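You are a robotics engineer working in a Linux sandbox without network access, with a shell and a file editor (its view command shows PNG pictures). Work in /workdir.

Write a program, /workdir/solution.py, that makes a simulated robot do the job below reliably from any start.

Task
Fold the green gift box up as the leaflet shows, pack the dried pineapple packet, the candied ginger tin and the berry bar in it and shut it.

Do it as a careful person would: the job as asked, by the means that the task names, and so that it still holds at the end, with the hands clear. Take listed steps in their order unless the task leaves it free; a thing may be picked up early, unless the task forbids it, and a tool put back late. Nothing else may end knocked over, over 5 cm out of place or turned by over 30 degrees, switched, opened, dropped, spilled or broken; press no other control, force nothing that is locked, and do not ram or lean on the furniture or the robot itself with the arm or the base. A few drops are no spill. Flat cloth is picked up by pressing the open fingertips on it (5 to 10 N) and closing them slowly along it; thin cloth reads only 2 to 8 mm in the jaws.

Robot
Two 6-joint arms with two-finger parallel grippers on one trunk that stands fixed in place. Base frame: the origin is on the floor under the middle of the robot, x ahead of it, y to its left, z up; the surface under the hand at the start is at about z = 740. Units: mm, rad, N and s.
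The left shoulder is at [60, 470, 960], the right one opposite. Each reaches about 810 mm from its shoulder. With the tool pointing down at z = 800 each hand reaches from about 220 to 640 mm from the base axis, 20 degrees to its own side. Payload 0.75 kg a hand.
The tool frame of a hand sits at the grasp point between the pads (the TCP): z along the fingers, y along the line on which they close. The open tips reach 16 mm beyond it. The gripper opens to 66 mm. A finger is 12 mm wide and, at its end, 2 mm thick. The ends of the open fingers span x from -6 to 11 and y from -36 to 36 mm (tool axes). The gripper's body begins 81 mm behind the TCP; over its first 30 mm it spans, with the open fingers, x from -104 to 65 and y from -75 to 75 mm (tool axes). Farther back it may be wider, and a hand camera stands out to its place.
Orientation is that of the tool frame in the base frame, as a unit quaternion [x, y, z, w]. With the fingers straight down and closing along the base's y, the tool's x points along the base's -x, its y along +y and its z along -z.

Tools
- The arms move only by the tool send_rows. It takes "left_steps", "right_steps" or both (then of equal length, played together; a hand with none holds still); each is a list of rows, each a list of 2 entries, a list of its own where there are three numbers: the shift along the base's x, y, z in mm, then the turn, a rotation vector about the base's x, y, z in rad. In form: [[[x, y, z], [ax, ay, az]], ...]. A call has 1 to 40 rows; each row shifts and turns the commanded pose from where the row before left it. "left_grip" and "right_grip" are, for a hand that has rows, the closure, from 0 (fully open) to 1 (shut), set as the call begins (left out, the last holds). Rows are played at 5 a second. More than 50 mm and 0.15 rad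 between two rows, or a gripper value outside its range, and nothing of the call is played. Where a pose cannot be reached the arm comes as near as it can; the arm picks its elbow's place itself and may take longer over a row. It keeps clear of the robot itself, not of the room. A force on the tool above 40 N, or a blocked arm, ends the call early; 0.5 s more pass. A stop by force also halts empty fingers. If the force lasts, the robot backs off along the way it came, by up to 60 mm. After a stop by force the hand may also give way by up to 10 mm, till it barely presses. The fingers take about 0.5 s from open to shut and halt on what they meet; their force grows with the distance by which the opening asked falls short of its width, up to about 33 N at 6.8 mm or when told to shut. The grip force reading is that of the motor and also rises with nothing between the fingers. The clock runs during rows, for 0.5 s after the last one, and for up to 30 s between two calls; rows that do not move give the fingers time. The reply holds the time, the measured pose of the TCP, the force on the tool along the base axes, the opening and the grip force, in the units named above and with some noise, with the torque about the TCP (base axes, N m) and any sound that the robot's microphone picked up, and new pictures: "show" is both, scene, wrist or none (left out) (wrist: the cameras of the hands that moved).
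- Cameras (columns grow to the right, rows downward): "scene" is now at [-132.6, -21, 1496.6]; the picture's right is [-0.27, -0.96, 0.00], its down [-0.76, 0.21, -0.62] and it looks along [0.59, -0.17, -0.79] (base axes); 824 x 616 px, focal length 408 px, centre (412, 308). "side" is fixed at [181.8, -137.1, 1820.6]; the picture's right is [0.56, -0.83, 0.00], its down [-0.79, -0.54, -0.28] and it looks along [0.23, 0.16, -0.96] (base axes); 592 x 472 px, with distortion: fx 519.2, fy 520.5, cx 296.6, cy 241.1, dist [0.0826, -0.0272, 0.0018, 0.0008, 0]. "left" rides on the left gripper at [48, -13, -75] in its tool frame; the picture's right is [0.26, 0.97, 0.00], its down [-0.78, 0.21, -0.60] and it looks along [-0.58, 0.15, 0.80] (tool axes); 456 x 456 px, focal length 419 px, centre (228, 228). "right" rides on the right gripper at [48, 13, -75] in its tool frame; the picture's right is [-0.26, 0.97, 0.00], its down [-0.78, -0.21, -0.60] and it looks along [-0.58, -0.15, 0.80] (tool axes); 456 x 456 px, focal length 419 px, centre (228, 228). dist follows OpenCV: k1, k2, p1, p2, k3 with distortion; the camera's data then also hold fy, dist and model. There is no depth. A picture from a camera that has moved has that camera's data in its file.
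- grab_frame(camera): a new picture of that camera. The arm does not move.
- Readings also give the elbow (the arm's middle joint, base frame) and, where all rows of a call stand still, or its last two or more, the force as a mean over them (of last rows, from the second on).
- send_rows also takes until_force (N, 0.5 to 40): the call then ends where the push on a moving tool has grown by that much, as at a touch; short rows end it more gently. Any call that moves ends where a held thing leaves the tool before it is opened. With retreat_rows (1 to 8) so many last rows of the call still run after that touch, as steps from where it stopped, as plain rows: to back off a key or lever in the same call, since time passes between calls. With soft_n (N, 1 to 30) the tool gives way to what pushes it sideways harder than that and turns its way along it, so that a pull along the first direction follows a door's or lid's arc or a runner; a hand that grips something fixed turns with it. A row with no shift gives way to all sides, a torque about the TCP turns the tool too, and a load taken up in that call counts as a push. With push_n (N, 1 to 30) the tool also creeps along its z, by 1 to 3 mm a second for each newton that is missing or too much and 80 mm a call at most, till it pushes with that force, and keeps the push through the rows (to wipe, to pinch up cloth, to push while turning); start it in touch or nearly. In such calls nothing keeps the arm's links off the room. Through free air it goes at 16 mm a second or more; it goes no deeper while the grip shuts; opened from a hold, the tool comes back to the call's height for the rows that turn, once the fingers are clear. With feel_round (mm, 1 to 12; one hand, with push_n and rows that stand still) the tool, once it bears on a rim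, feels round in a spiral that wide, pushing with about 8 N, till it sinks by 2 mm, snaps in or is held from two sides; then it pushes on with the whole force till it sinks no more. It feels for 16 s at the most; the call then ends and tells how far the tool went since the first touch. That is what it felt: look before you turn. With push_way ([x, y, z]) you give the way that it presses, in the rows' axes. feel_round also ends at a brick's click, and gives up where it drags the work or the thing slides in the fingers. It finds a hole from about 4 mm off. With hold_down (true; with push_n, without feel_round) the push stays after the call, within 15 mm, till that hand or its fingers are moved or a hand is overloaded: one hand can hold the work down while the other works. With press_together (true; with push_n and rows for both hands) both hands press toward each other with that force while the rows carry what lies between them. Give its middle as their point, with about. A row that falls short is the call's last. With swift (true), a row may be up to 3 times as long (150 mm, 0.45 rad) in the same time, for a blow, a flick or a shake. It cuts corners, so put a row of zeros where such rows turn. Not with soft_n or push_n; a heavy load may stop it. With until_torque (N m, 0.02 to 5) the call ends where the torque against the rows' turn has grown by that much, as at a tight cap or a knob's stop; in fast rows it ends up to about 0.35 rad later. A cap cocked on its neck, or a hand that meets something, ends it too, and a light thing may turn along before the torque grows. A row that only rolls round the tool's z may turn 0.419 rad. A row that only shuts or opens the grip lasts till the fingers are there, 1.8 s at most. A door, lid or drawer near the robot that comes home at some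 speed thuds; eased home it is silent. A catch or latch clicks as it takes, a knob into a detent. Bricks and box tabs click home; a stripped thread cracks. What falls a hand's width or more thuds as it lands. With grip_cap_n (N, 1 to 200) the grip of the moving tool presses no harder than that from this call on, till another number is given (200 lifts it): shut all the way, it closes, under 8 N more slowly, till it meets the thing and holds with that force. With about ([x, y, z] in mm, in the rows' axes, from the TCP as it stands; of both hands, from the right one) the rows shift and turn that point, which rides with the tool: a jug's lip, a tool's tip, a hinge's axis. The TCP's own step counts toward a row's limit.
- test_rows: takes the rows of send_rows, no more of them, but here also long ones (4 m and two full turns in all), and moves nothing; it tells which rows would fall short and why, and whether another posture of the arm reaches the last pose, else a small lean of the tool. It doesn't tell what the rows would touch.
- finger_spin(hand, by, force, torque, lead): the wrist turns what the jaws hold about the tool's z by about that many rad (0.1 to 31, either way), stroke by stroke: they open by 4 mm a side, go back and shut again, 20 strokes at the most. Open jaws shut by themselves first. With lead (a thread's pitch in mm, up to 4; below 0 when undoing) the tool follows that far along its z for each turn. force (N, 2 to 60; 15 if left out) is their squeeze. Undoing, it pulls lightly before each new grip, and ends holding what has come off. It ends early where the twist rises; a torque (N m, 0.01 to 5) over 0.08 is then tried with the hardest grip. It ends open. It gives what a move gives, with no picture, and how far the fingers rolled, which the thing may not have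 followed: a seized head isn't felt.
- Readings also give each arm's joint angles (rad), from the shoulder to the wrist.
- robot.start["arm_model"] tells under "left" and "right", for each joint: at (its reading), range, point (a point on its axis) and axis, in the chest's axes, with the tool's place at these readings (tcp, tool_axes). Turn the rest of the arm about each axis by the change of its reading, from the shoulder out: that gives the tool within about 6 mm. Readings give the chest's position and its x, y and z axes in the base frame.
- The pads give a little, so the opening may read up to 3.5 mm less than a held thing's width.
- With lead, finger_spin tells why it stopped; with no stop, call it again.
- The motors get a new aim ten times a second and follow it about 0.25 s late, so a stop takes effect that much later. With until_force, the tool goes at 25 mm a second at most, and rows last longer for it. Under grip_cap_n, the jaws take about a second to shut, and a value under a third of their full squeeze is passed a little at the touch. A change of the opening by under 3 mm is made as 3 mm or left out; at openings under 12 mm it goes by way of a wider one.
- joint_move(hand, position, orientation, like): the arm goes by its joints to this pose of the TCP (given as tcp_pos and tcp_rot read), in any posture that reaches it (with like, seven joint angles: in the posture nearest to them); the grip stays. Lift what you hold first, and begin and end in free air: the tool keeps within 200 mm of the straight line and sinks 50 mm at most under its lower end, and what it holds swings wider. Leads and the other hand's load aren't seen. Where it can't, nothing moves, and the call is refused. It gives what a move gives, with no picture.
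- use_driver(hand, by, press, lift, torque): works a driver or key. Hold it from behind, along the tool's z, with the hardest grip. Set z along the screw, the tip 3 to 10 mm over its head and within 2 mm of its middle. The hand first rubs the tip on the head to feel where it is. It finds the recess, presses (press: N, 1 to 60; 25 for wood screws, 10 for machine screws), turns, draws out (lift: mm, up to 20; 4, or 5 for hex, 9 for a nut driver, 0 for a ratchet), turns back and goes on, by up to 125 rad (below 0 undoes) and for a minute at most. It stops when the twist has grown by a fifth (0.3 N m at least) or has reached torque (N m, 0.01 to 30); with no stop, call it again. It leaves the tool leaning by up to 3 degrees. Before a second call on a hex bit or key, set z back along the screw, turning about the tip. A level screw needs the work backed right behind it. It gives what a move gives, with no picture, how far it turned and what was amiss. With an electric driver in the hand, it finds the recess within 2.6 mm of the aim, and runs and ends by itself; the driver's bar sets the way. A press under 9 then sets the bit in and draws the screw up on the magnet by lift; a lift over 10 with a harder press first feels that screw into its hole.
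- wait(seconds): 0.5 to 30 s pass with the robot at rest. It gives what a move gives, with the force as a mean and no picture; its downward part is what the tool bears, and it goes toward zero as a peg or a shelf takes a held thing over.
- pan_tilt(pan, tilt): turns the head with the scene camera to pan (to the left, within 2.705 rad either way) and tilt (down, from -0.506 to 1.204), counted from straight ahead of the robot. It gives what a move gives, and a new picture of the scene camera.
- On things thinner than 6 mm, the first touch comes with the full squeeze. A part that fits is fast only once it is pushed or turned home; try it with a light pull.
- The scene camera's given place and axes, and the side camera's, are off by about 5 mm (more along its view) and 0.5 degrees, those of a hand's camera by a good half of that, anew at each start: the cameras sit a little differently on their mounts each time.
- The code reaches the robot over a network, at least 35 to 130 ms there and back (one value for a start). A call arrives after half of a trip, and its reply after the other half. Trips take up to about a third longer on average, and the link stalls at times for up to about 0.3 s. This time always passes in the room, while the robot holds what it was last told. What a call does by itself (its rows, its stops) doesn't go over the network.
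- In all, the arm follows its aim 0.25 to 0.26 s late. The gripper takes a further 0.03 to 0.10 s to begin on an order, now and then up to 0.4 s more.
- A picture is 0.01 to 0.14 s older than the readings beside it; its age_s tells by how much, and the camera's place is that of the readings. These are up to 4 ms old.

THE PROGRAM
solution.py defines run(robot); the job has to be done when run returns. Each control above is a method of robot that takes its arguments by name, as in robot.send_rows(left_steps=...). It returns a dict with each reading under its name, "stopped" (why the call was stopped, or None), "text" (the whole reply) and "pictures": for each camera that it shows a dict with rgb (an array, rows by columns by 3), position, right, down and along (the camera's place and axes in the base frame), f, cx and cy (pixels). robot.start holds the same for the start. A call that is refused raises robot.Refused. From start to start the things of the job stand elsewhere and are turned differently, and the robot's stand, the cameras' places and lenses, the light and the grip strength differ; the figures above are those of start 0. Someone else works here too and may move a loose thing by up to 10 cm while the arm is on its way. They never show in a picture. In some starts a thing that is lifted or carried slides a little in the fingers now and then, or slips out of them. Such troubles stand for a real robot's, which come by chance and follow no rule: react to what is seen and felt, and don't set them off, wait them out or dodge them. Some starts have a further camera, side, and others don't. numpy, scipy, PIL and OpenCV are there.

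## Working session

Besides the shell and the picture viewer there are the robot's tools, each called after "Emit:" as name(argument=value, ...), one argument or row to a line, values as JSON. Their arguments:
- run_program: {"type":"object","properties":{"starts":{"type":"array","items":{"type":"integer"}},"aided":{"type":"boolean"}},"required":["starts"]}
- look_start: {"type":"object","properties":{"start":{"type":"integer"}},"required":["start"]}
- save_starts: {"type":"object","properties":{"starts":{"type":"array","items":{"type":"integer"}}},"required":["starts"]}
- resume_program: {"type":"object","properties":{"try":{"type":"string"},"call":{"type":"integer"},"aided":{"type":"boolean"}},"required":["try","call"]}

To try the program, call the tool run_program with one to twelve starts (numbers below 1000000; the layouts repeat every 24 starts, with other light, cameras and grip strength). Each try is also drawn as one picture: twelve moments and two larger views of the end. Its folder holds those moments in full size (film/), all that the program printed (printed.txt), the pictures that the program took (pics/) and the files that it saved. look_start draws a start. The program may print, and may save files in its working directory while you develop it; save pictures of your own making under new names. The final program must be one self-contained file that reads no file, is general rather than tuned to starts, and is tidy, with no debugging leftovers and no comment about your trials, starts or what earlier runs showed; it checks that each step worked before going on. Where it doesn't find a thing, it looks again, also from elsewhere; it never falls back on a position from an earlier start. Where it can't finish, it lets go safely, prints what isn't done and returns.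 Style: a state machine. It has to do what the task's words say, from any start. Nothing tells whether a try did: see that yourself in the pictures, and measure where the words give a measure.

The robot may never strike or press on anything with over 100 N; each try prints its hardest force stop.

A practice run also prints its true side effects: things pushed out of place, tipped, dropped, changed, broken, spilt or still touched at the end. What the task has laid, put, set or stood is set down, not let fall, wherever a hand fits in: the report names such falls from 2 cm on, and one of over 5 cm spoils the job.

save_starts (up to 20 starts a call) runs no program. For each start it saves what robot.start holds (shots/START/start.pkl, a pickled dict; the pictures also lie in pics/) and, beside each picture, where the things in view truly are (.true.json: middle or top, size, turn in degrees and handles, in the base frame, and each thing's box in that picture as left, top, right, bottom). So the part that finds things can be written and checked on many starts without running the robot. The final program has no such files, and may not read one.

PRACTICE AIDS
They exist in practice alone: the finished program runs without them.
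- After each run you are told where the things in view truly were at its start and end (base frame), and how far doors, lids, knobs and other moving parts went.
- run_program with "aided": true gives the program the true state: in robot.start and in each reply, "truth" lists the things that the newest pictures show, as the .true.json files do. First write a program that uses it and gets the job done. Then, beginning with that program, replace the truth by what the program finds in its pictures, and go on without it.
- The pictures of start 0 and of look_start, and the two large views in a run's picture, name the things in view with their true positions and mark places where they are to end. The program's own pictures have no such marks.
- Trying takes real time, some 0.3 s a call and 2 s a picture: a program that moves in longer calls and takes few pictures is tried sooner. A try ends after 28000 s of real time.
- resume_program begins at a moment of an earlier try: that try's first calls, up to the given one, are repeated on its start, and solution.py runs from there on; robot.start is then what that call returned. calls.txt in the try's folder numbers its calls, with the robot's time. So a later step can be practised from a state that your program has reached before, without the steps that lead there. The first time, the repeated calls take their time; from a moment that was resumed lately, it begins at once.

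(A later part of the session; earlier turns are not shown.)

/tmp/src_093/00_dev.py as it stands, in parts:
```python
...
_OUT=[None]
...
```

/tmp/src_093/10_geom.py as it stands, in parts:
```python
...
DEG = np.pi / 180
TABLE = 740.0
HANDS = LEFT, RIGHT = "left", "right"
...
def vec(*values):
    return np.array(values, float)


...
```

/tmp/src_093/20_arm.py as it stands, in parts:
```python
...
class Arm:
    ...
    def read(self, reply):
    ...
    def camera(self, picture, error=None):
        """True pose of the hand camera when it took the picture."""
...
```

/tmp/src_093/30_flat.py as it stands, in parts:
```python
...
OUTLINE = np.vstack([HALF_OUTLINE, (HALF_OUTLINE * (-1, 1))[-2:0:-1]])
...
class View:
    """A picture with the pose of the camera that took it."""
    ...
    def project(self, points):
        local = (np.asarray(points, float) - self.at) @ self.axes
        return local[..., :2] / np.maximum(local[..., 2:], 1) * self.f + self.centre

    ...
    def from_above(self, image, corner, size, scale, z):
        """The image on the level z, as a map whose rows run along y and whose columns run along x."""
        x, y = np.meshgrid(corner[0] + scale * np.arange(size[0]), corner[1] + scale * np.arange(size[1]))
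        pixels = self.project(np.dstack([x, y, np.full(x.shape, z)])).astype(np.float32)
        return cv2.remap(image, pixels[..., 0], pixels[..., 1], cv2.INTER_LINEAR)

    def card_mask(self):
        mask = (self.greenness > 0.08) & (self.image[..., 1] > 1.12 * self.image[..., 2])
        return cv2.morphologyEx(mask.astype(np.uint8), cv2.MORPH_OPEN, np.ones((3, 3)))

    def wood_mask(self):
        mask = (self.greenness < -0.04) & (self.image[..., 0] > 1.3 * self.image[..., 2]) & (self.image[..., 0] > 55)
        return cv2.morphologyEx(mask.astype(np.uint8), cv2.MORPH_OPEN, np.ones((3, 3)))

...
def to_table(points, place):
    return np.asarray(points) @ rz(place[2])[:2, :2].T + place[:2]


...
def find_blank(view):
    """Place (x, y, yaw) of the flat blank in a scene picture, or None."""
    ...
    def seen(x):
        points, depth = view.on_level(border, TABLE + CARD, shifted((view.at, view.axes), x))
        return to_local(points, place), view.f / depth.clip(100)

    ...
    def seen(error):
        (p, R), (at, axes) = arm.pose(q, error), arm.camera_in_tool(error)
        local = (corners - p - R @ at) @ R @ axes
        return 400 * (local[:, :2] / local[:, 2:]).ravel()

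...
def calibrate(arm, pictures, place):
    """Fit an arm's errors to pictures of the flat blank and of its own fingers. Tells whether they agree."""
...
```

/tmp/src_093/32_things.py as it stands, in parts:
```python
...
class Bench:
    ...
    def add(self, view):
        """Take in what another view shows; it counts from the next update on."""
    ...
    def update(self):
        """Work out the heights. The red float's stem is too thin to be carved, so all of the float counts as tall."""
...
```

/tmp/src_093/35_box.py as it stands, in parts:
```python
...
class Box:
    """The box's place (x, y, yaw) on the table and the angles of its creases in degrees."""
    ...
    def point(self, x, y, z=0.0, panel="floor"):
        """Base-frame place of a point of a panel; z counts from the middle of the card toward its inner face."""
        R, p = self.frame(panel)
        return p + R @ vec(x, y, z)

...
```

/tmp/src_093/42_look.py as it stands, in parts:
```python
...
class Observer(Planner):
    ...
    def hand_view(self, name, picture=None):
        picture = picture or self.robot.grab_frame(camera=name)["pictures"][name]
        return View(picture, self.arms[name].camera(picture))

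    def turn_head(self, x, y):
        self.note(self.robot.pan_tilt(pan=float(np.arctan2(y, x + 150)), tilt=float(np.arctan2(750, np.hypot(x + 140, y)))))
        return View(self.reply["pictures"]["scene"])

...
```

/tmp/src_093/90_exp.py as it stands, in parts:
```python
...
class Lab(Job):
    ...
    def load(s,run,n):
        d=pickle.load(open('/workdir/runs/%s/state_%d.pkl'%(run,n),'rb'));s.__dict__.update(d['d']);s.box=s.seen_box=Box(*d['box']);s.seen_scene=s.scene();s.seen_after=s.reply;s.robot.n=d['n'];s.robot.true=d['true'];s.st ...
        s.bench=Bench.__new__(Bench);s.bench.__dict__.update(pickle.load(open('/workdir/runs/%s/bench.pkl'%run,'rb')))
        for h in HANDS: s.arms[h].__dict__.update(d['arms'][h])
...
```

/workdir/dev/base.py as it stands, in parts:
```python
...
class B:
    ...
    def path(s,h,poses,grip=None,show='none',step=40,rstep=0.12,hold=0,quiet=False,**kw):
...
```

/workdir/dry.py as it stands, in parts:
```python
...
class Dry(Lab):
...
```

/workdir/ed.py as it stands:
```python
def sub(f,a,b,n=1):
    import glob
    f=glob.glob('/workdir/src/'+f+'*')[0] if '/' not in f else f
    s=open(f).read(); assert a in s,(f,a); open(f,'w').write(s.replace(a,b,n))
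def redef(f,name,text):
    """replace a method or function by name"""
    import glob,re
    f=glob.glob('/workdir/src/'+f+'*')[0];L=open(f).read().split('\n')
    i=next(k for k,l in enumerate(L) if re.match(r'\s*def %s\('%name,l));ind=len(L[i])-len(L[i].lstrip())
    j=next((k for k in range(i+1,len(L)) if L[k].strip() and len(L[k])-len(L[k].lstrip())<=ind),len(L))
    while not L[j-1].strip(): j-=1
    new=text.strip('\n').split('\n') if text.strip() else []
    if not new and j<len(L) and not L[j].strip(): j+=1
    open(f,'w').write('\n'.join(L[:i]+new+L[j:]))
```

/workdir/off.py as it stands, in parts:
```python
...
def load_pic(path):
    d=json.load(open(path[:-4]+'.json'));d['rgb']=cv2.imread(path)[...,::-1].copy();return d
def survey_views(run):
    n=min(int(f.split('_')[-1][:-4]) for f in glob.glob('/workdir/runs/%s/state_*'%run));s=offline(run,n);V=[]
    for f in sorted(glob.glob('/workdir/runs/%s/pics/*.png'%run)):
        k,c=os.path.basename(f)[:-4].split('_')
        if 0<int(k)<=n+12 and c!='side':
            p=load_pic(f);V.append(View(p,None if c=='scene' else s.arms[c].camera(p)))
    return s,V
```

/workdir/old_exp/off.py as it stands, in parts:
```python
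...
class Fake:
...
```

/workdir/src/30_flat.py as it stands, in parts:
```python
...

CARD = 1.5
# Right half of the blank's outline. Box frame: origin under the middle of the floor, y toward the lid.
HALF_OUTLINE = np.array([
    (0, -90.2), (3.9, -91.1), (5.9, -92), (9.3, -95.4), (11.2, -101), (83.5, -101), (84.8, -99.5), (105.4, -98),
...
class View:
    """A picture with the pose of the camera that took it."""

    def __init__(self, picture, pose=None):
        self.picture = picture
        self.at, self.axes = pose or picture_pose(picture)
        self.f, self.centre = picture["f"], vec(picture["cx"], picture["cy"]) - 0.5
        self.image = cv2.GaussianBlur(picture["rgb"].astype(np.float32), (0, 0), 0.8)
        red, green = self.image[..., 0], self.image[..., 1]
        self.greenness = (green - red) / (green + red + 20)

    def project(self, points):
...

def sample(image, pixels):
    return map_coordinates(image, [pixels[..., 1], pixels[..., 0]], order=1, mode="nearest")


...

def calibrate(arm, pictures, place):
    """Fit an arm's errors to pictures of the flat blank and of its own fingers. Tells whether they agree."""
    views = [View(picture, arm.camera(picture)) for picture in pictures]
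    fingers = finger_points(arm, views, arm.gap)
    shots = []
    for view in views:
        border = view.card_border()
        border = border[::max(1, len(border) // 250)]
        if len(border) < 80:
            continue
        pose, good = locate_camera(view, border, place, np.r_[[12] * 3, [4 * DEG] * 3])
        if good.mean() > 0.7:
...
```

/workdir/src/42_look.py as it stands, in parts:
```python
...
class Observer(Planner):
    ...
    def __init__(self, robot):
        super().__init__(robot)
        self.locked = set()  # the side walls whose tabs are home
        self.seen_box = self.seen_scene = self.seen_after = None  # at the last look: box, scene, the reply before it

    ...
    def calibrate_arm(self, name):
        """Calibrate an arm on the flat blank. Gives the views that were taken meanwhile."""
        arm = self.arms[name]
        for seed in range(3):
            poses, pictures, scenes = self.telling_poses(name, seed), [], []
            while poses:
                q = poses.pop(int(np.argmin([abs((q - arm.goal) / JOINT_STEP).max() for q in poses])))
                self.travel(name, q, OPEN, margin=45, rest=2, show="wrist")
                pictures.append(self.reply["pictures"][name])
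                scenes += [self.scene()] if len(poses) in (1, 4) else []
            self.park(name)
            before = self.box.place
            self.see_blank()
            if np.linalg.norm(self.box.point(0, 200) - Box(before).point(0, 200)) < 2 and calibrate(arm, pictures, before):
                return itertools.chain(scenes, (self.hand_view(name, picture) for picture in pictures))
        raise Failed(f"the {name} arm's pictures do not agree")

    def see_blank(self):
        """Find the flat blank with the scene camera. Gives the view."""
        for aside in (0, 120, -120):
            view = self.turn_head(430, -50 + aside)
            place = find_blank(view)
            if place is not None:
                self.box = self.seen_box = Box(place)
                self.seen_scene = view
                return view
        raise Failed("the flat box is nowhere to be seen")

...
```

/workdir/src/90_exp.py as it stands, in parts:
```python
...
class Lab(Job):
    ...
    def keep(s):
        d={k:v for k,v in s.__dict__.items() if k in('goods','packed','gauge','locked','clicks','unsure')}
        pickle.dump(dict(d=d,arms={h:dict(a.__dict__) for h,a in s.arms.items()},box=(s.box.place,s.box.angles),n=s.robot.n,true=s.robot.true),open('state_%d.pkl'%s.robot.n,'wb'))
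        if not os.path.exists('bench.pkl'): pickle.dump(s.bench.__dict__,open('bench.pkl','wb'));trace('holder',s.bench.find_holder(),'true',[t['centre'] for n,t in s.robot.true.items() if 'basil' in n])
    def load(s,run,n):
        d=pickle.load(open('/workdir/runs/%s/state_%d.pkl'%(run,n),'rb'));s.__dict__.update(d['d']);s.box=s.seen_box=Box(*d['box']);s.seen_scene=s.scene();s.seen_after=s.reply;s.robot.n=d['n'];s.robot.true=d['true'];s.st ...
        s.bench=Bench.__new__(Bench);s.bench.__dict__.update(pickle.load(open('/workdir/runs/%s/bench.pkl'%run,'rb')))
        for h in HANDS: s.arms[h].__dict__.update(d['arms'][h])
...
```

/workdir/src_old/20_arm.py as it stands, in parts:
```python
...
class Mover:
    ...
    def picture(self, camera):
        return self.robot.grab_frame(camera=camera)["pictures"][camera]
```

View /tmp/k1.png

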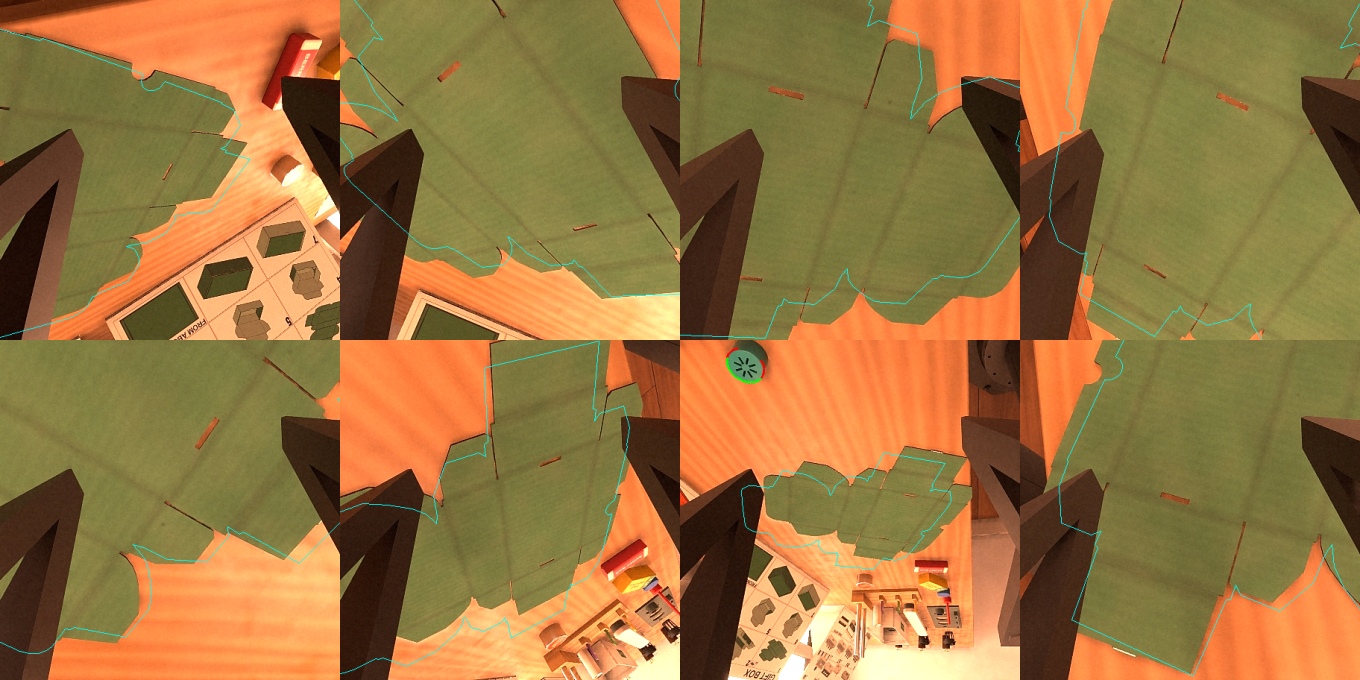

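```bash
cd /workdir; ls runs | wc -l; du -sh runs; ls shots | wc -l; ls -d runs/*/pics | wc -l; cat > /tmp/k2.py <<'E'
exec(open('/workdir/off.py').read())
import re
out=[];seen=set()
for D in sorted(glob.glob('/workdir/runs/*/'))[::-1]:
    st=int(D[:-1].split('start')[1])
    if st in seen or not os.path.exists(D+'out.txt') or not os.path.exists(D+'pics'): continue
    m=re.match(r'blank \[\s*(\S+)\s+(\S+?)\s*\] (\S+)',open(D+'out.txt').read())
    if not m: continue
    place=vec(float(m[1]),float(m[2]),float(m[3])*DEG);row={}
    G=np.dstack(np.meshgrid(np.arange(-260,260,8.),np.arange(-180,320,8.))).reshape(-1,2)
    d=np.array([cv2.pointPolygonTest(np.float32(OUTLINE),tuple(p),True) for p in G]);P=np.column_stack([to_table(G,place),np.full(len(G),741.)])
    for cam in ('scene','left','right'):
        F=[f for f in sorted(glob.glob(D+'pics/*_%s.png'%cam)) if 0<int(os.path.basename(f).split('_')[0])<38][:1 if cam=='scene' else 8]
        C=[];W=[]
        for f in F:
            v=View(load_pic(f));px=v.project(P);ok=(px>5).all(1)&(px<2*v.centre-5).all(1)
            if cam!='scene': ok&=(px[:,0]>130)&(px[:,0]<350)|(px[:,1]<90)
            col=v.image[np.int32(px[ok,1]),np.int32(px[ok,0])]
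            C.append(col[d[ok]>25]);W.append(col[(d[ok]<-25)&(d[ok]>-90)&(P[ok,0]>260)&(P[ok,0]<680)])
        if F: row[cam]=np.median(np.vstack(C),0),np.median(np.vstack(W),0)
    if len(row)==3: seen.add(st);out.append((st,D,row))
pickle.dump(out,open('/tmp/cols.pkl','wb'));print(len(out))
E
python3 /tmp/k2.py; python3 - <<'E'
import pickle,numpy as np
np.set_printoptions(precision=2,suppress=True,linewidth=200)
out=pickle.load(open('/tmp/cols.pkl','rb'))
for cam in ('scene','left','right'):
    A=np.array([np.r_[r[cam][0],r[cam][1]] for _,_,r in out]);L=np.log(A)
    F=np.column_stack([(A[:,1]-A[:,0])/(A[:,1]+A[:,0]+20),(A[:,4]-A[:,3])/(A[:,4]+A[:,3]+20),L[:,1]-L[:,0],L[:,4]-L[:,3],L[:,1]-L[:,2],L[:,4]-L[:,5],A[:,1],A[:,4],A[:,3],L[:,1]-L[:,0]-L[:,4]+L[:,3],L[:,1]-L[:,2]-L[:,4]+L[:,5],L[:,1]-L[:,4]])
    print(cam,'cardgreen woodgreen cG/R wG/R cG/B wG/B cG wG wR dGR dGB dG');print(np.percentile(F,[0,5,25,50,75,95,100],axis=0))
    print([(out[k][0],round(float(F[k,0]),2)) for k in np.argsort(F[:,0])[[0,1,2,3,4,-3,-2,-1]]])
E
```

```text
161
13G	runs
44
159
59
scene cardgreen woodgreen cG/R wG/R cG/B wG/B cG wG wR dGR dGB dG
[[  0.13  -0.17   0.31  -0.38   0.26   0.31  39.55  42.64  60.03   0.66  -0.09  -0.14]
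 [  0.15  -0.16   0.34  -0.35   0.3    0.34  65.83  71.56  95.9    0.67  -0.07  -0.14]
 [  0.16  -0.14   0.37  -0.32   0.35   0.4   75.61  81.65 110.11   0.68  -0.06  -0.11]
 [  0.17  -0.13   0.39  -0.3    0.37   0.42  81.59  90.8  121.84   0.69  -0.05  -0.09]
 [  0.18  -0.12   0.43  -0.27   0.39   0.44  89.56  96.88 129.65   0.7   -0.04  -0.07]
 [  0.2   -0.1    0.46  -0.23   0.43   0.49  95.69 107.73 147.3    0.71  -0.04  -0.05]
 [  0.21  -0.09   0.49  -0.2    0.44   0.5  118.53 136.32 181.5    0.8   -0.03  -0.04]]
[(106, 0.13), (39, 0.14), (68, 0.15), (104, 0.15), (28, 0.15), (26, 0.2), (50, 0.2), (105, 0.21)]
left cardgreen woodgreen cG/R wG/R cG/B wG/B cG wG wR dGR dGB dG
[[  0.14  -0.16   0.32  -0.35   0.3    0.33  51.58  55.77  74.83   0.63  -0.06  -0.16]
 [  0.15  -0.15   0.34  -0.34   0.32   0.36  77.5   84.69 114.78   0.65  -0.05  -0.14]
 [  0.16  -0.14   0.37  -0.31   0.34   0.38  85.33  93.96 123.83   0.67  -0.05  -0.11]
 [  0.17  -0.13   0.39  -0.28   0.36   0.4   93.91 101.65 134.66   0.68  -0.04  -0.09]
 [  0.18  -0.12   0.41  -0.27   0.38   0.43 100.07 108.48 146.37   0.69  -0.03  -0.07]
 [  0.19  -0.11   0.45  -0.25   0.41   0.46 107.05 117.55 157.28   0.7   -0.02  -0.03]
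 [  0.21  -0.09   0.49  -0.2    0.44   0.49 119.9  134.74 178.9    0.76  -0.    -0.03]]
[(9, 0.14), (76, 0.15), (24, 0.15), (39, 0.15), (7, 0.15), (77, 0.19), (3, 0.2), (27, 0.21)]
right cardgreen woodgreen cG/R wG/R cG/B wG/B cG wG wR dGR dGB dG
[[ -0.02  -0.29  -0.05  -0.65   0.29   0.28  70.98  86.32 107.37   0.6   -0.07  -0.28]
 [  0.15  -0.15   0.34  -0.34   0.31   0.32  83.94  95.22 124.36   0.61  -0.06  -0.22]
 [  0.16  -0.14   0.37  -0.3    0.35   0.35  90.25 103.64 135.97   0.64  -0.03  -0.18]
 [  0.17  -0.12   0.39  -0.26   0.36   0.37  94.36 109.03 144.33   0.66  -0.02  -0.15]
 [  0.18  -0.11   0.41  -0.24   0.4    0.41 101.58 117.84 154.3    0.67   0.    -0.1 ]
 [  0.19  -0.1    0.43  -0.22   0.42   0.47 113.63 131.54 173.35   0.68   0.02  -0.08]
 [  0.2   -0.08   0.46  -0.18   0.65   0.61 118.79 146.22 223.47   0.69   0.04  -0.04]]
[(107, -0.02), (110, 0.14), (35, 0.15), (25, 0.15), (56, 0.15), (5, 0.19), (36, 0.19), (108, 0.2)]
```

```bash
cd /workdir; cat src/37_fit.py; grep -n "View(" src/*.py
```

```text
# ---------------------------------------------------------------- finding the half-folded box in pictures

BORDER_STEP = 5.0
TURNS = 12        # directions in which edges are looked for
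EDGE_HALF = 0.03  # contrast at which an edge counts half
EDGE_BASE = 0.25  # an edge of the box that counts less than this speaks against it
AREA_WEIGHT = 0.06


def panel_borders():
    """Points on the panels' borders: their panel, their place in the flat blank, their way, whether on its crease."""
    rows = []
    for index, (name, (parent, crease, outward, outline)) in enumerate(PANELS.items()):
        children = [np.float32(panel[3]) for panel in PANELS.values() if panel[0] == name]
        for point, normal in zip(*along_polygon(outline, BORDER_STEP)):
            if all(cv2.pointPolygonTest(child, tuple(point), True) < -1 for child in children):
                rows.append((index, np.r_[point, 0], vec(-normal[1], normal[0], 0), abs((point - crease) @ outward) < 0.5))
    return [np.array(column) for column in zip(*rows)]


def panel_map():
    """Which panel lies at each millimetre of the flat blank, counted from (-256, -256)."""
    image = np.full((512, 512), -1, np.int16)
    for index, panel in enumerate(PANELS.values()):
        cv2.fillPoly(image, [np.int32(np.round(panel[3])) + 256], index)
    return image


BORDER_PANEL, BORDER_AT, BORDER_WAY, BORDER_CREASED = panel_borders()
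PANEL_MAP = panel_map()


class Shape:
    """A box's panels and their borders in space."""

    def __init__(self, box):
        self.box = box
        self.turns, self.shifts = (np.array(column) for column in zip(*map(box.frame, PANELS)))
        self.points = np.einsum("nij,nj->ni", self.turns[BORDER_PANEL], BORDER_AT) + self.shifts[BORDER_PANEL]

    def details(self):
        """The borders' ways, the borders in each panel's frame, which of them are edges, and the panels' outlines."""
        folded = abs(np.array([self.box.angles[name] for name in PANELS])) > 20
        return (np.einsum("nij,nj->ni", self.turns[BORDER_PANEL], BORDER_WAY),
                np.float32((self.points - self.shifts[:, None]) @ self.turns).transpose(2, 0, 1).copy(),
                folded[BORDER_PANEL] | ~BORDER_CREASED, [self.box.outline(name) for name in PANELS])

    def in_sight(self, eye):
        """Which of the edges no panel hides from the eye."""
        _, (x, y, z), edges, _ = self.details
        ex, ey, ez = np.float32(np.einsum("pi,pij->jp", eye - self.shifts, self.turns))[..., None]
        panel, point = np.nonzero((z * np.sign(ez) < -1.0) & edges)
        t = ez[panel, 0] / (ez[panel, 0] - z[panel, point])
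        u, v = (np.int32(e[panel, 0] * (1 - t) + own[panel, point] * t + 256.5).clip(0, 511) for e, own in ((ex, x), (ey, y)))
        seen = edges.copy()
        seen[point[PANEL_MAP[v, u] == panel]] = False
        return seen


def crowding(pixels, normals, lengths):
    """For each piece of an edge in a picture, how many edges run along it there, its own included."""
    a, b = cKDTree(pixels).query_pairs(7, output_type="ndarray").T
    apart = pixels[a] - pixels[b]
    across, along = abs((apart * normals[a]).sum(1)), abs(apart[:, 0] * normals[a, 1] - apart[:, 1] * normals[a, 0])
    shared = ((lengths[a] + lengths[b]) / 2 - along).clip(0, np.minimum(lengths[a], lengths[b]))
    shared *= (2 - across / 2).clip(0, 1) * (abs((normals[a] * normals[b]).sum(1)) > 0.93)
    return 1 + (np.bincount(a, shared, len(pixels)) + np.bincount(b, shared, len(pixels))) / lengths


class Sight:
    """What one view tells about the card: where it is green, and where it has edges in each direction."""

    def __init__(self, view, hidden=()):
        self.view = view
        self.clear = np.ones(view.greenness.shape, np.uint8)
        for points in hidden:
            cv2.fillConvexPoly(self.clear, cv2.convexHull(np.int32(view.project(points))), 0)
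        self.clear = cv2.erode(self.clear, np.ones((11, 11)), borderValue=0)
        red, green, blue = cv2.split(view.image)
        self.card = np.clip(np.minimum(view.greenness - 0.02, (green - blue) / (green + blue + 20)) / 0.06, -1, 1) * self.clear
        gain = cv2.dilate(np.uint8(self.card > 0.5), np.ones((7, 7))) * self.clear / (cv2.GaussianBlur(green, (0, 0), 3) + 20)
        y, x = np.float32(np.mgrid[-5:6, -5:6])
        self.edges, self.near_edges = (np.zeros((TURNS, *green.shape), kind) for kind in (np.float32, np.float16))
        for k in range(TURNS):
            c, s = np.float32((np.cos(k * np.pi / TURNS), np.sin(k * np.pi / TURNS)))
            kernel = (x * c + y * s) * np.exp(-((x * c + y * s) / 1.1) ** 2 - ((y * c - x * s) / 3.6) ** 2)
            self.edges[k] = gain * cv2.magnitude(*(cv2.filter2D(channel, -1, kernel / abs(kernel).sum())
                                                   for channel in (green, 1.5 * (green - red))))
            beside = np.maximum(*(cv2.warpAffine(self.edges[k], np.array([[1, 0, d * c], [0, 1, d * s]]), green.shape[::-1])
                                  for d in (-1, 1)))
            ridge = (self.edges[k] > beside) * self.edges[k] ** 2
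            self.near_edges[k] = cv2.GaussianBlur(cv2.dilate(ridge / (ridge + EDGE_HALF ** 2), np.ones((3, 3))), (0, 0), 1.2)
        self.near_edges -= 0.5 * np.roll(self.near_edges, TURNS // 2, 0)

    def borders(self, shape):
        """The shape's edges that this view shows: their indices, pixels, normals, direction numbers and lengths."""
        index = np.nonzero(shape.in_sight(self.view.at))[0]
        pixels = self.view.project(shape.points[index])
        u, v = np.int32(pixels + 0.5).clip(0, np.array(self.clear.shape[::-1]) - 1).T
        index, pixels = index[self.clear[v, u] > 0], pixels[self.clear[v, u] > 0]
        ways = self.view.project(shape.points[index] + shape.details[0][index]) - pixels
        lengths = np.hypot(*ways.T) + 1e-6
        normals = ways[:, ::-1] * (1, -1) / lengths[:, None]
        turns = np.int32(np.round(np.arctan2(normals[:, 1], normals[:, 0]) * TURNS / np.pi)) % TURNS
        return index, pixels, normals, turns, lengths * BORDER_STEP / crowding(pixels, normals, lengths * BORDER_STEP)

    def silhouette(self, shape):
        mask = np.zeros(self.clear.shape, np.uint8)
        for outline in shape.details[3]:
            cv2.fillConvexPoly(mask, np.int32(self.view.project(outline) * 8 + 0.5), 1, shift=3)
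        return mask

    def score(self, shape):
        """How well the shape explains this view."""
        mask = self.silhouette(shape)
        _, pixels, _, turns, lengths = self.borders(shape)
        u, v = np.int32(pixels + 0.5).T
        return (AREA_WEIGHT * cv2.mean(self.card, mask)[0] * cv2.countNonZero(mask)
                + lengths @ (self.near_edges[turns, v, u] - EDGE_BASE))

    def matches(self, shape, nudged, reach):
        """For the shape's edges in view: how they move with each nudge, how far off the picture's edges lie, and weights."""
        index, pixels, normals, turns, lengths = self.borders(shape)
        shifts = np.linspace(-2, 2, 41) * reach
        at = pixels[:, None] + normals[:, None] * shifts[:, None] + np.outer(turns, (0, len(self.clear)))[:, None]
        strength = sample(self.edges.reshape(-1, self.clear.shape[1]), at)
        peaks = np.pad((strength[:, 1:-1] >= strength[:, 2:]) & (strength[:, 1:-1] >= strength[:, :-2]), ((0, 0), (1, 1)))
        worth = peaks * strength / (strength + 2 * EDGE_HALF) * np.exp(-0.5 * (shifts / reach) ** 2)
        slopes = ((self.view.project(nudged[:, index]) - pixels) * normals).sum(2).T
        return slopes, shifts[worth.argmax(1)], lengths / 5 * worth.max(1) ** 2

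    def agreement(self, shape):
        """The share of the shape's silhouette that runs along a border of the green."""
        mask, kernel = self.silhouette(shape), np.ones((7, 7), np.uint8)
        inside, outside = cv2.erode(mask, kernel), cv2.dilate(mask, kernel)
        rings = [self.card[(cv2.dilate(inside, None) > inside) & (self.clear > 0)],
                 -self.card[(cv2.erode(outside, None) < outside) & (self.clear > 0)]]
        return min(np.mean(ring > 0) if len(ring) else 0 for ring in rings)


def ways_to_bend(box, name):
    """The changes of crease angles that are tried for one panel."""
    angles, part = box.angles, name.split()[-1]
    low, high, step = {"floor": (0, 30, 3), "front": (0, 120, 3), "back": (0, 111, 3), "lid": (-100, 96, 2),
                       "tuck": (-30, 125, 5), "wing": (-10, 125, 4), "ear": (-20, 125, 5), "outer": (0, 96, 2),
                       "top": (0, 0, 1), "inner": (0, 91, 3)}[part]
    for angle in range(low, high, step):
        if part == "floor":  # with its back wall bent only a little, the box may tip onto it
            if angles["back"] < 40:
                yield {name: angle, "back": angles["back"] + angle - angles[name], "front": angles["front"] - angle + angles[name]}
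        elif part == "inner":
            yield {name: angle, PANELS[name][0]: angle}
        elif part != "ear" or angles[name.split()[0] + " outer"] < 70:
            yield {name: angle}
        if part == "back":
            yield {name: angle, "lid": angles["lid"] + angles[name] - angle}


class BoxFinder:
    """Fits the box to several views. The fixed creases keep the angles of the guesses."""

    def __init__(self, sights, guesses, fixed):
        self.sights, self.guesses = sights, guesses
        self.free = [name for name in PANELS if name not in fixed]

    def score(self, box):
        surprises = sum(all(abs(box.angles[name] - guess.angles[name]) > 10 for guess in self.guesses) for name in PANELS)
        shape = Shape(box)
        return sum(sight.score(shape) for sight in self.sights) - 6 * surprises

    def slid(self, box, shift, turn):
        """The box at the place, within a shift and a turn of its own, where it covers the most green."""
        middle = np.r_[box.place[:2], 0]
        points = (box.surface()[::16] - middle) @ rz(box.place[2])
        shifts = np.mgrid[-shift:shift + 1:12, -shift:shift + 1:12, :1].reshape(3, -1).T + middle
        cards, best = [cv2.GaussianBlur(sight.card, (0, 0), 3) for sight in self.sights], (-np.inf, None)
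        for yaw in box.place[2] + np.arange(-turn, turn + 1, 8) * DEG:
            pixels = (np.float32(sight.view.project(shifts[:, None] + points @ rz(yaw).T)) for sight in self.sights)
            scores = sum(cv2.remap(card, own, None, cv2.INTER_NEAREST).sum(1) for card, own in zip(cards, pixels))
            if scores.max() > best[0]:
                best = scores.max(), np.r_[shifts[scores.argmax(), :2], wrap(yaw)]
        return box.moved(best[1])

    def refined(self, box, reaches):
        """The box shifted, turned and bent until its edges lie on those of the pictures."""
        def shape_at(values):
            return Shape(Box(values[:3] * (1, 1, DEG), box.angles | dict(zip(self.free, values[3:]))))

        first = values = np.r_[box.place / (1, 1, DEG), [box.angles[name] for name in self.free]]
        size = np.r_[30, 30, 15, [1e-3 if name == "floor" and box.angles[name] < 2 else 4 for name in self.free]]
        for reach in reaches:
            shape = shape_at(values)
            nudged = np.array([shape_at(values + step).points for step in 0.1 * np.eye(len(values))])
            slopes, misses, weights = map(np.concatenate, zip(*[sight.matches(shape, nudged, reach) for sight in self.sights]))
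            slopes, step = slopes / 0.1, np.zeros(len(values))
            for _ in range(4):
                weight = weights / (1 + (2 * (misses - slopes @ step) / reach) ** 2) / reach
                step = np.linalg.solve(slopes.T * weight @ slopes + np.diag(size ** -2.0),
                                       slopes.T * weight @ misses + (first - values) / size ** 2)
            values = values + step
        return shape_at(values).box

    def find(self, shift, turn):
        """The box that explains the views best, within a shift and a turn of the guesses."""
        starts = self.guesses + [self.slid(guess, shift, turn) for guess in self.guesses]
        box = max((self.refined(start, (8, 6, 4, 3, 2)) for start in starts), key=self.score)
        best = self.score(box)
        for _ in range(4):
            before = best
            for name in self.free:
                other = max(map(box.bent, ways_to_bend(box, name)), key=self.score, default=box)
                if abs(other.angles[name] - box.angles[name]) > 3:
                    other = self.refined(other, (4, 3, 2))
                    if self.score(other) > best + 1:
                        box, best = other, self.score(other)
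            if best < before + 30:
                break
        return self.refined(box, (2, 1.5, 1.5))
src/30_flat.py:243:    views = [View(picture, arm.camera(picture)) for picture in pictures]
src/42_look.py:17:        return View(self.robot.grab_frame(camera="scene")["pictures"]["scene"])
src/42_look.py:21:        return View(picture, self.arms[name].camera(picture))
src/42_look.py:25:        return View(self.reply["pictures"]["scene"])
src/90_exp.py:108:                u,v=np.int32(View(p).project(s.box.point(0,30,30)));im=cv2.copyMakeBorder(im,200,200,200,200,0)[v+200-114:v+200+114,u+200-114:u+200+114];im=cv2.resize(im,None,fx=2,fy=2,interpolation=cv2.INTER_CUBIC)
```

```bash
cd /workdir; python3 - <<'E'
exec(open('/workdir/ed.py').read())
sub('30','''    """A picture with the pose of the camera that took it."""

    def __init__(self, picture, pose=None):''','''    """A picture with the pose of the camera that took it. The gains make up for that camera's brightness and cast."""

    def __init__(self, picture, pose=None, gains=(1, 1, 1)):''')
sub('30','''        self.image = cv2.GaussianBlur(picture["rgb"].astype(np.float32), (0, 0), 0.8)
''','''        self.image = cv2.GaussianBlur(np.minimum(picture["rgb"] * np.float32(gains), np.float32(255 * min(1, *gains))), (0, 0), 0.8)
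''')
sub('30','''def sample(image, pixels):''','''def colour_gains(pictures):
    """Gains with which the flat blank, as the greenest part of the table in a camera's pictures, has its usual colour."""
    table = np.vstack([view.from_above(view.image, (200, -450), (50, 70), 10, TABLE) for view in map(View, pictures)])
    table = table[table.min(2) > 3]
    table = table[np.argsort(table[:, 0] / table[:, 1])]
    return CARD_COLOUR / np.median(table[len(table) // 30:len(table) // 6], axis=0)


def sample(image, pixels):''')
sub('30','''CARD = 1.5
''','''CARD = 1.5
CARD_COLOUR = vec(60, 90, 62)
''')
sub('30','''def calibrate(arm, pictures, place):
    """Fit an arm's errors to pictures of the flat blank and of its own fingers. Tells whether they agree."""
    views = [View(picture, arm.camera(picture)) for picture in pictures]
''','''def calibrate(arm, views, place):
    """Fit an arm's errors to views of the flat blank and of its own fingers. Tells whether they agree."""
''')
sub('42','''        self.locked = set()''','''        self.gains = {}  # of each camera's colours
        self.locked = set()''')
sub('42','''        return View(self.robot.grab_frame(camera="scene")["pictures"]["scene"])
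''','''        return View(self.robot.grab_frame(camera="scene")["pictures"]["scene"], gains=self.gains["scene"])
''')
sub('42','return View(picture, self.arms[name].camera(picture))','return View(picture, self.arms[name].camera(picture), self.gains[name])')
sub('42','''        return View(self.reply["pictures"]["scene"])
''','''        return self.reply["pictures"]["scene"]
''')
sub('42','''            view = self.turn_head(430, -50 + aside)
            place = find_blank(view)
            if place is not None:
                self.box = self.seen_box = Box(place)
                self.seen_scene = view
''','''            picture = self.turn_head(430, -50 + aside)
            gains = colour_gains([picture])
            view = View(picture, gains=gains)
            place = find_blank(view)
            if place is not None:
                self.box = self.seen_box = Box(place)
                self.gains["scene"], self.seen_scene = gains, view
''')
sub('42','''            if np.linalg.norm(self.box.point(0, 200) - Box(before).point(0, 200)) < 2 and calibrate(arm, pictures, before):
''','''            self.gains[name] = colour_gains(pictures)
            unmoved = np.linalg.norm(self.box.point(0, 200) - Box(before).point(0, 200)) < 2
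            if unmoved and calibrate(arm, [self.hand_view(name, picture) for picture in pictures], before):
''')
sub('90',"if k in('goods','packed','gauge','locked','clicks','unsure')","if k in('goods','packed','gauge','locked','clicks','unsure','gains')")
sub('90',"s.__dict__.update(d['d']);","s.gains={c:np.ones(3) for c in ('scene',)+HANDS};s.__dict__.update(d['d']);")
sub('/workdir/off.py',"V.append(View(p,None if c=='scene' else s.arms[c].camera(p)))","V.append(View(p,None if c=='scene' else s.arms[c].camera(p),s.gains[c]))")
E
grep -n "turn_head" src/*.py
cat > /tmp/k3.py <<'E'
exec(open('/workdir/off.py').read())
out=pickle.load(open('/tmp/cols.pkl','rb'))
for cam in ('scene','left','right'):
    R=[]
    for st,D,row in out:
        F=[f for f in sorted(glob.glob(D+'pics/*_%s.png'%cam)) if 0<int(os.path.basename(f).split('_')[0])<38][:1 if cam=='scene' else 8]
        g=colour_gains([load_pic(f) for f in F]);R.append(np.r_[row[cam][0]*g,row[cam][1]*g,g])
    print(cam);print(np.percentile(R,[0,5,50,95,100],axis=0))
s=Dry(Fake());_OUT[0]=None;arm=s.arms[RIGHT];place=vec(384.67,-116.02,-118.9*DEG)
P=[load_pic('/workdir/runs/094_start107/pics/%03d_right.png'%k) for k in (24,26,27,29,31,32,34,36)];g=colour_gains(P);V=[View(p,arm.camera(p),g) for p in P];print(g,calibrate(arm,V,place))
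cv2.imwrite('/tmp/k1.png',np.vstack([np.hstack([cv2.resize(np.uint8(V[k].image[...,::-1]*1.3),(340,340)) for k in (0,1,5,6)]),np.hstack([cv2.resize(np.dstack([V[k].wood_mask()*0,V[k].card_mask()*255,V[k].wood_mask()*255]),(340,340)) for k in (0,1,5,6)])]))
E
python3 /tmp/k3.py
```

```text
src/42_look.py:24:    def turn_head(self, x, y):
src/42_look.py:96:            picture = self.turn_head(430, -50 + aside)
scene
[[ 59.48  89.4   61.44 126.62  94.46  59.95   0.73   0.76   0.73]
 [ 59.72  89.51  61.65 126.85  94.83  61.25   0.9    0.94   0.87]
 [ 60.32  90.24  62.18 131.82  99.18  64.77   1.08   1.11   1.11]
 [ 60.58  90.77  62.47 136.28 102.98  68.05   1.38   1.36   1.38]
 [ 60.64  90.83  62.9  142.79 104.39  69.47   2.38   2.27   2.4 ]]
left
[[ 60.23  88.36  61.21 121.53  93.01  60.72   0.74   0.75   0.73]
 [ 60.59  89.32  61.85 124.13  93.58  62.17   0.83   0.85   0.82]
 [ 61.37  90.37  62.63 131.53  98.39  65.89   0.97   0.96   0.96]
 [ 62.31  91.49  63.41 139.55 103.56  69.78   1.2    1.16   1.16]
 [ 63.96  93.94  65.13 143.73 106.76  70.87   1.9    1.76   1.84]]
right
[[ 60.29  89.16  61.71 125.24  94.13  61.69   0.6    0.76   0.72]
 [ 60.7   89.65  62.15 128.87  97.11  65.14   0.79   0.8    0.77]
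 [ 61.32  90.5   62.78 137.91 105.34  71.21   0.94   0.96   0.96]
 [ 62.5   91.85  63.75 146.43 114.15  80.35   1.08   1.08   1.12]
 [ 62.86  92.3   64.25 152.96 119.84  85.41   1.39   1.28   1.28]]
calib right 8 0.27556520036743914 0.9941133186166299 0.36473958912185245 [-0.55  0.29 -0.75  0.73 -1.47 -0.41 -1.48 -0.23 -1.31  0.49  0.1  -0.41 -0.7   0.58  0.08 -0.22 -0.29]
[0.6  0.93 1.24] True
```

View /tmp/k1.png

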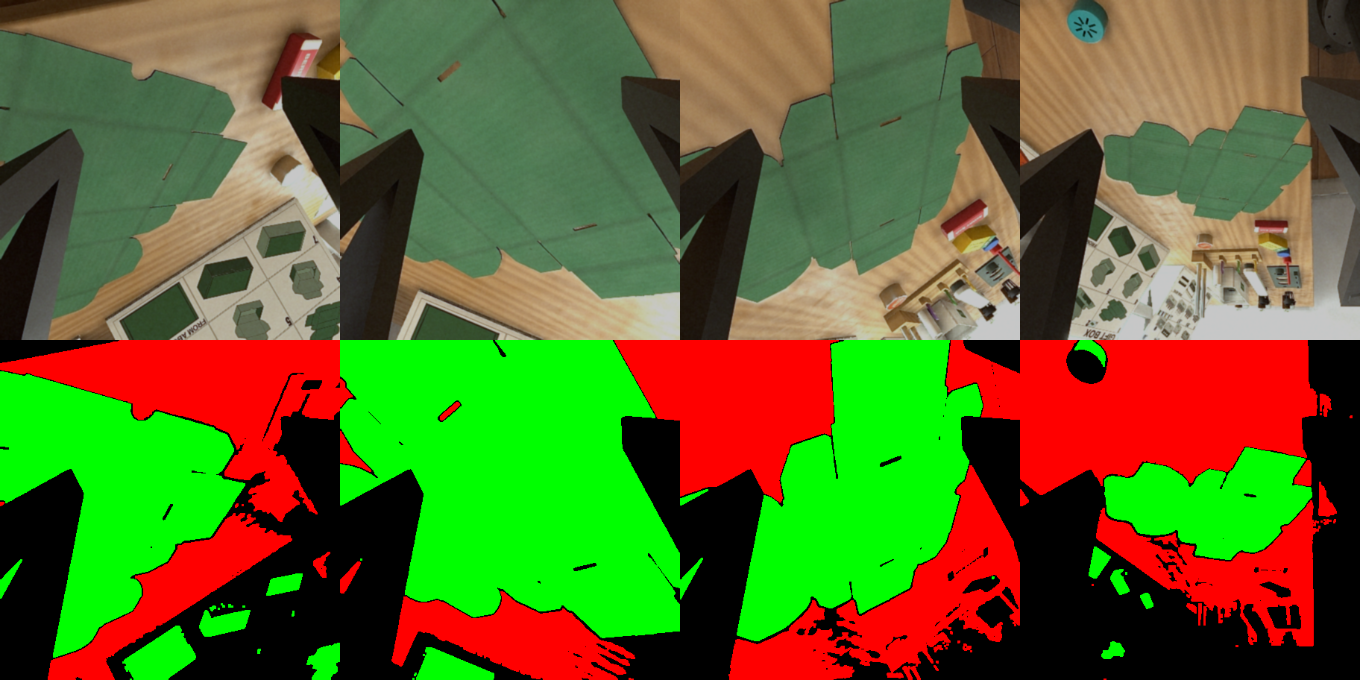

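Emit:
save_starts(
  starts=[3000,3001,3002,3003,3004,3005,3006,3007,3008,3009,3010,3011,3012,3013,3014,3015,3016,3017,3018,3019],
)

```text
shots/3000: start.pkl, pics/000_scene.true.json, pics/000_right.true.json, pics/000_left.true.json, pics/000_side.true.json
shots/3001: start.pkl, pics/000_scene.true.json, pics/000_right.true.json, pics/000_left.true.json, pics/000_side.true.json
shots/3002: start.pkl, pics/000_scene.true.json, pics/000_right.true.json, pics/000_left.true.json, pics/000_side.true.json
shots/3003: start.pkl, pics/000_scene.true.json, pics/000_right.true.json, pics/000_left.true.json, pics/000_side.true.json
shots/3004: start.pkl, pics/000_scene.true.json, pics/000_right.true.json, pics/000_left.true.json, pics/000_side.true.json
shots/3005: start.pkl, pics/000_scene.true.json, pics/000_right.true.json, pics/000_left.true.json, pics/000_side.true.json
shots/3006: start.pkl, pics/000_scene.true.json, pics/000_right.true.json, pics/000_left.true.json, pics/000_side.true.json
shots/3007: start.pkl, pics/000_scene.true.json, pics/000_right.true.json, pics/000_left.true.json, pics/000_side.true.json
shots/3008: start.pkl, pics/000_scene.true.json, pics/000_right.true.json, pics/000_left.true.json, pics/000_side.true.json
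shots/3009: start.pkl, pics/000_scene.true.json, pics/000_right.true.json, pics/000_left.true.json, pics/000_side.true.json
shots/3010: start.pkl, pics/000_scene.true.json, pics/000_right.true.json, pics/000_left.true.json, pics/000_side.true.json
shots/3011: start.pkl, pics/000_scene.true.json, pics/000_right.true.json, pics/000_left.true.json, pics/000_side.true.json
shots/3012: start.pkl, pics/000_scene.true.json, pics/000_right.true.json, pics/000_left.true.json, pics/000_side.true.json
shots/3013: start.pkl, pics/000_scene.true.json, pics/000_right.true.json, pics/000_left.true.json, pics/000_side.true.json
shots/3014: start.pkl, pics/000_scene.true.json, pics/000_right.true.json, pics/000_left.true.json, pics/000_side.true.json
shots/3015: start.pkl, pics/000_scene.true.json, pics/000_right.true.json, pics/000_left.true.json, pics/000_side.true.json
shots/3016: start.pkl, pics/000_scene.true.json, pics/000_right.true.json, pics/000_left.true.json, pics/000_side.true.json
shots/3017: start.pkl, pics/000_scene.true.json, pics/000_right.true.json, pics/000_left.true.json, pics/000_side.true.json
shots/3018: start.pkl, pics/000_scene.true.json, pics/000_right.true.json, pics/000_left.true.json, pics/000_side.true.json
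shots/3019: start.pkl, pics/000_scene.true.json, pics/000_right.true.json, pics/000_left.true.json, pics/000_side.true.json
```

Emit:
save_starts(
  starts=[3020,3021,3022,3023,3024,3025,3026,3027,3028,3029,3030,3031,3032,3033,3034,3035,3036,3037,3038,3039],
)

```text
shots/3020: start.pkl, pics/000_scene.true.json, pics/000_right.true.json, pics/000_left.true.json, pics/000_side.true.json
shots/3021: start.pkl, pics/000_scene.true.json, pics/000_right.true.json, pics/000_left.true.json, pics/000_side.true.json
shots/3022: start.pkl, pics/000_scene.true.json, pics/000_right.true.json, pics/000_left.true.json, pics/000_side.true.json
shots/3023: start.pkl, pics/000_scene.true.json, pics/000_right.true.json, pics/000_left.true.json, pics/000_side.true.json
shots/3024: start.pkl, pics/000_scene.true.json, pics/000_right.true.json, pics/000_left.true.json, pics/000_side.true.json
shots/3025: start.pkl, pics/000_scene.true.json, pics/000_right.true.json, pics/000_left.true.json, pics/000_side.true.json
shots/3026: start.pkl, pics/000_scene.true.json, pics/000_right.true.json, pics/000_left.true.json, pics/000_side.true.json
shots/3027: start.pkl, pics/000_scene.true.json, pics/000_right.true.json, pics/000_left.true.json, pics/000_side.true.json
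shots/3028: start.pkl, pics/000_scene.true.json, pics/000_right.true.json, pics/000_left.true.json, pics/000_side.true.json
shots/3029: start.pkl, pics/000_scene.true.json, pics/000_right.true.json, pics/000_left.true.json, pics/000_side.true.json
shots/3030: start.pkl, pics/000_scene.true.json, pics/000_right.true.json, pics/000_left.true.json, pics/000_side.true.json
shots/3031: start.pkl, pics/000_scene.true.json, pics/000_right.true.json, pics/000_left.true.json, pics/000_side.true.json
shots/3032: start.pkl, pics/000_scene.true.json, pics/000_right.true.json, pics/000_left.true.json, pics/000_side.true.json
shots/3033: start.pkl, pics/000_scene.true.json, pics/000_right.true.json, pics/000_left.true.json, pics/000_side.true.json
shots/3034: start.pkl, pics/000_scene.true.json, pics/000_right.true.json, pics/000_left.true.json, pics/000_side.true.json
shots/3035: start.pkl, pics/000_scene.true.json, pics/000_right.true.json, pics/000_left.true.json, pics/000_side.true.json
shots/3036: start.pkl, pics/000_scene.true.json, pics/000_right.true.json, pics/000_left.true.json, pics/000_side.true.json
shots/3037: start.pkl, pics/000_scene.true.json, pics/000_right.true.json, pics/000_left.true.json, pics/000_side.true.json
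shots/3038: start.pkl, pics/000_scene.true.json, pics/000_right.true.json, pics/000_left.true.json, pics/000_side.true.json
shots/3039: start.pkl, pics/000_scene.true.json, pics/000_right.true.json, pics/000_left.true.json, pics/000_side.true.json
```

Emit:
save_starts(
  starts=[3040,3041,3042,3043,3044,3045,3046,3047,3048,3049,3050,3051,3052,3053,3054,3055,3056,3057,3058,3059],
)

```text
shots/3040: start.pkl, pics/000_scene.true.json, pics/000_right.true.json, pics/000_left.true.json, pics/000_side.true.json
shots/3041: start.pkl, pics/000_scene.true.json, pics/000_right.true.json, pics/000_left.true.json, pics/000_side.true.json
shots/3042: start.pkl, pics/000_scene.true.json, pics/000_right.true.json, pics/000_left.true.json, pics/000_side.true.json
shots/3043: start.pkl, pics/000_scene.true.json, pics/000_right.true.json, pics/000_left.true.json, pics/000_side.true.json
shots/3044: start.pkl, pics/000_scene.true.json, pics/000_right.true.json, pics/000_left.true.json, pics/000_side.true.json
shots/3045: start.pkl, pics/000_scene.true.json, pics/000_right.true.json, pics/000_left.true.json, pics/000_side.true.json
shots/3046: start.pkl, pics/000_scene.true.json, pics/000_right.true.json, pics/000_left.true.json, pics/000_side.true.json
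shots/3047: start.pkl, pics/000_scene.true.json, pics/000_right.true.json, pics/000_left.true.json, pics/000_side.true.json
shots/3048: start.pkl, pics/000_scene.true.json, pics/000_right.true.json, pics/000_left.true.json, pics/000_side.true.json
shots/3049: start.pkl, pics/000_scene.true.json, pics/000_right.true.json, pics/000_left.true.json, pics/000_side.true.json
shots/3050: start.pkl, pics/000_scene.true.json, pics/000_right.true.json, pics/000_left.true.json, pics/000_side.true.json
shots/3051: start.pkl, pics/000_scene.true.json, pics/000_right.true.json, pics/000_left.true.json, pics/000_side.true.json
shots/3052: start.pkl, pics/000_scene.true.json, pics/000_right.true.json, pics/000_left.true.json, pics/000_side.true.json
shots/3053: start.pkl, pics/000_scene.true.json, pics/000_right.true.json, pics/000_left.true.json, pics/000_side.true.json
shots/3054: start.pkl, pics/000_scene.true.json, pics/000_right.true.json, pics/000_left.true.json, pics/000_side.true.json
shots/3055: start.pkl, pics/000_scene.true.json, pics/000_right.true.json, pics/000_left.true.json, pics/000_side.true.json
shots/3056: start.pkl, pics/000_scene.true.json, pics/000_right.true.json, pics/000_left.true.json, pics/000_side.true.json
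shots/3057: start.pkl, pics/000_scene.true.json, pics/000_right.true.json, pics/000_left.true.json, pics/000_side.true.json
shots/3058: start.pkl, pics/000_scene.true.json, pics/000_right.true.json, pics/000_left.true.json, pics/000_side.true.json
shots/3059: start.pkl, pics/000_scene.true.json, pics/000_right.true.json, pics/000_left.true.json, pics/000_side.true.json
```

Emit:
save_starts(
  starts=[3060,3061,3062,3063,3064,3065,3066,3067,3068,3069,3070,3071,3072,3073,3074,3075,3076,3077,3078,3079],
)

```text
shots/3060: start.pkl, pics/000_scene.true.json, pics/000_right.true.json, pics/000_left.true.json, pics/000_side.true.json
shots/3061: start.pkl, pics/000_scene.true.json, pics/000_right.true.json, pics/000_left.true.json, pics/000_side.true.json
shots/3062: start.pkl, pics/000_scene.true.json, pics/000_right.true.json, pics/000_left.true.json, pics/000_side.true.json
shots/3063: start.pkl, pics/000_scene.true.json, pics/000_right.true.json, pics/000_left.true.json, pics/000_side.true.json
shots/3064: start.pkl, pics/000_scene.true.json, pics/000_right.true.json, pics/000_left.true.json, pics/000_side.true.json
shots/3065: start.pkl, pics/000_scene.true.json, pics/000_right.true.json, pics/000_left.true.json, pics/000_side.true.json
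shots/3066: start.pkl, pics/000_scene.true.json, pics/000_right.true.json, pics/000_left.true.json, pics/000_side.true.json
shots/3067: start.pkl, pics/000_scene.true.json, pics/000_right.true.json, pics/000_left.true.json, pics/000_side.true.json
shots/3068: start.pkl, pics/000_scene.true.json, pics/000_right.true.json, pics/000_left.true.json, pics/000_side.true.json
shots/3069: start.pkl, pics/000_scene.true.json, pics/000_right.true.json, pics/000_left.true.json, pics/000_side.true.json
shots/3070: start.pkl, pics/000_scene.true.json, pics/000_right.true.json, pics/000_left.true.json, pics/000_side.true.json
shots/3071: start.pkl, pics/000_scene.true.json, pics/000_right.true.json, pics/000_left.true.json, pics/000_side.true.json
shots/3072: start.pkl, pics/000_scene.true.json, pics/000_right.true.json, pics/000_left.true.json, pics/000_side.true.json
shots/3073: start.pkl, pics/000_scene.true.json, pics/000_right.true.json, pics/000_left.true.json, pics/000_side.true.json
shots/3074: start.pkl, pics/000_scene.true.json, pics/000_right.true.json, pics/000_left.true.json, pics/000_side.true.json
shots/3075: start.pkl, pics/000_scene.true.json, pics/000_right.true.json, pics/000_left.true.json, pics/000_side.true.json
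shots/3076: start.pkl, pics/000_scene.true.json, pics/000_right.true.json, pics/000_left.true.json, pics/000_side.true.json
shots/3077: start.pkl, pics/000_scene.true.json, pics/000_right.true.json, pics/000_left.true.json, pics/000_side.true.json
shots/3078: start.pkl, pics/000_scene.true.json, pics/000_right.true.json, pics/000_left.true.json, pics/000_side.true.json
shots/3079: start.pkl, pics/000_scene.true.json, pics/000_right.true.json, pics/000_left.true.json, pics/000_side.true.json
```

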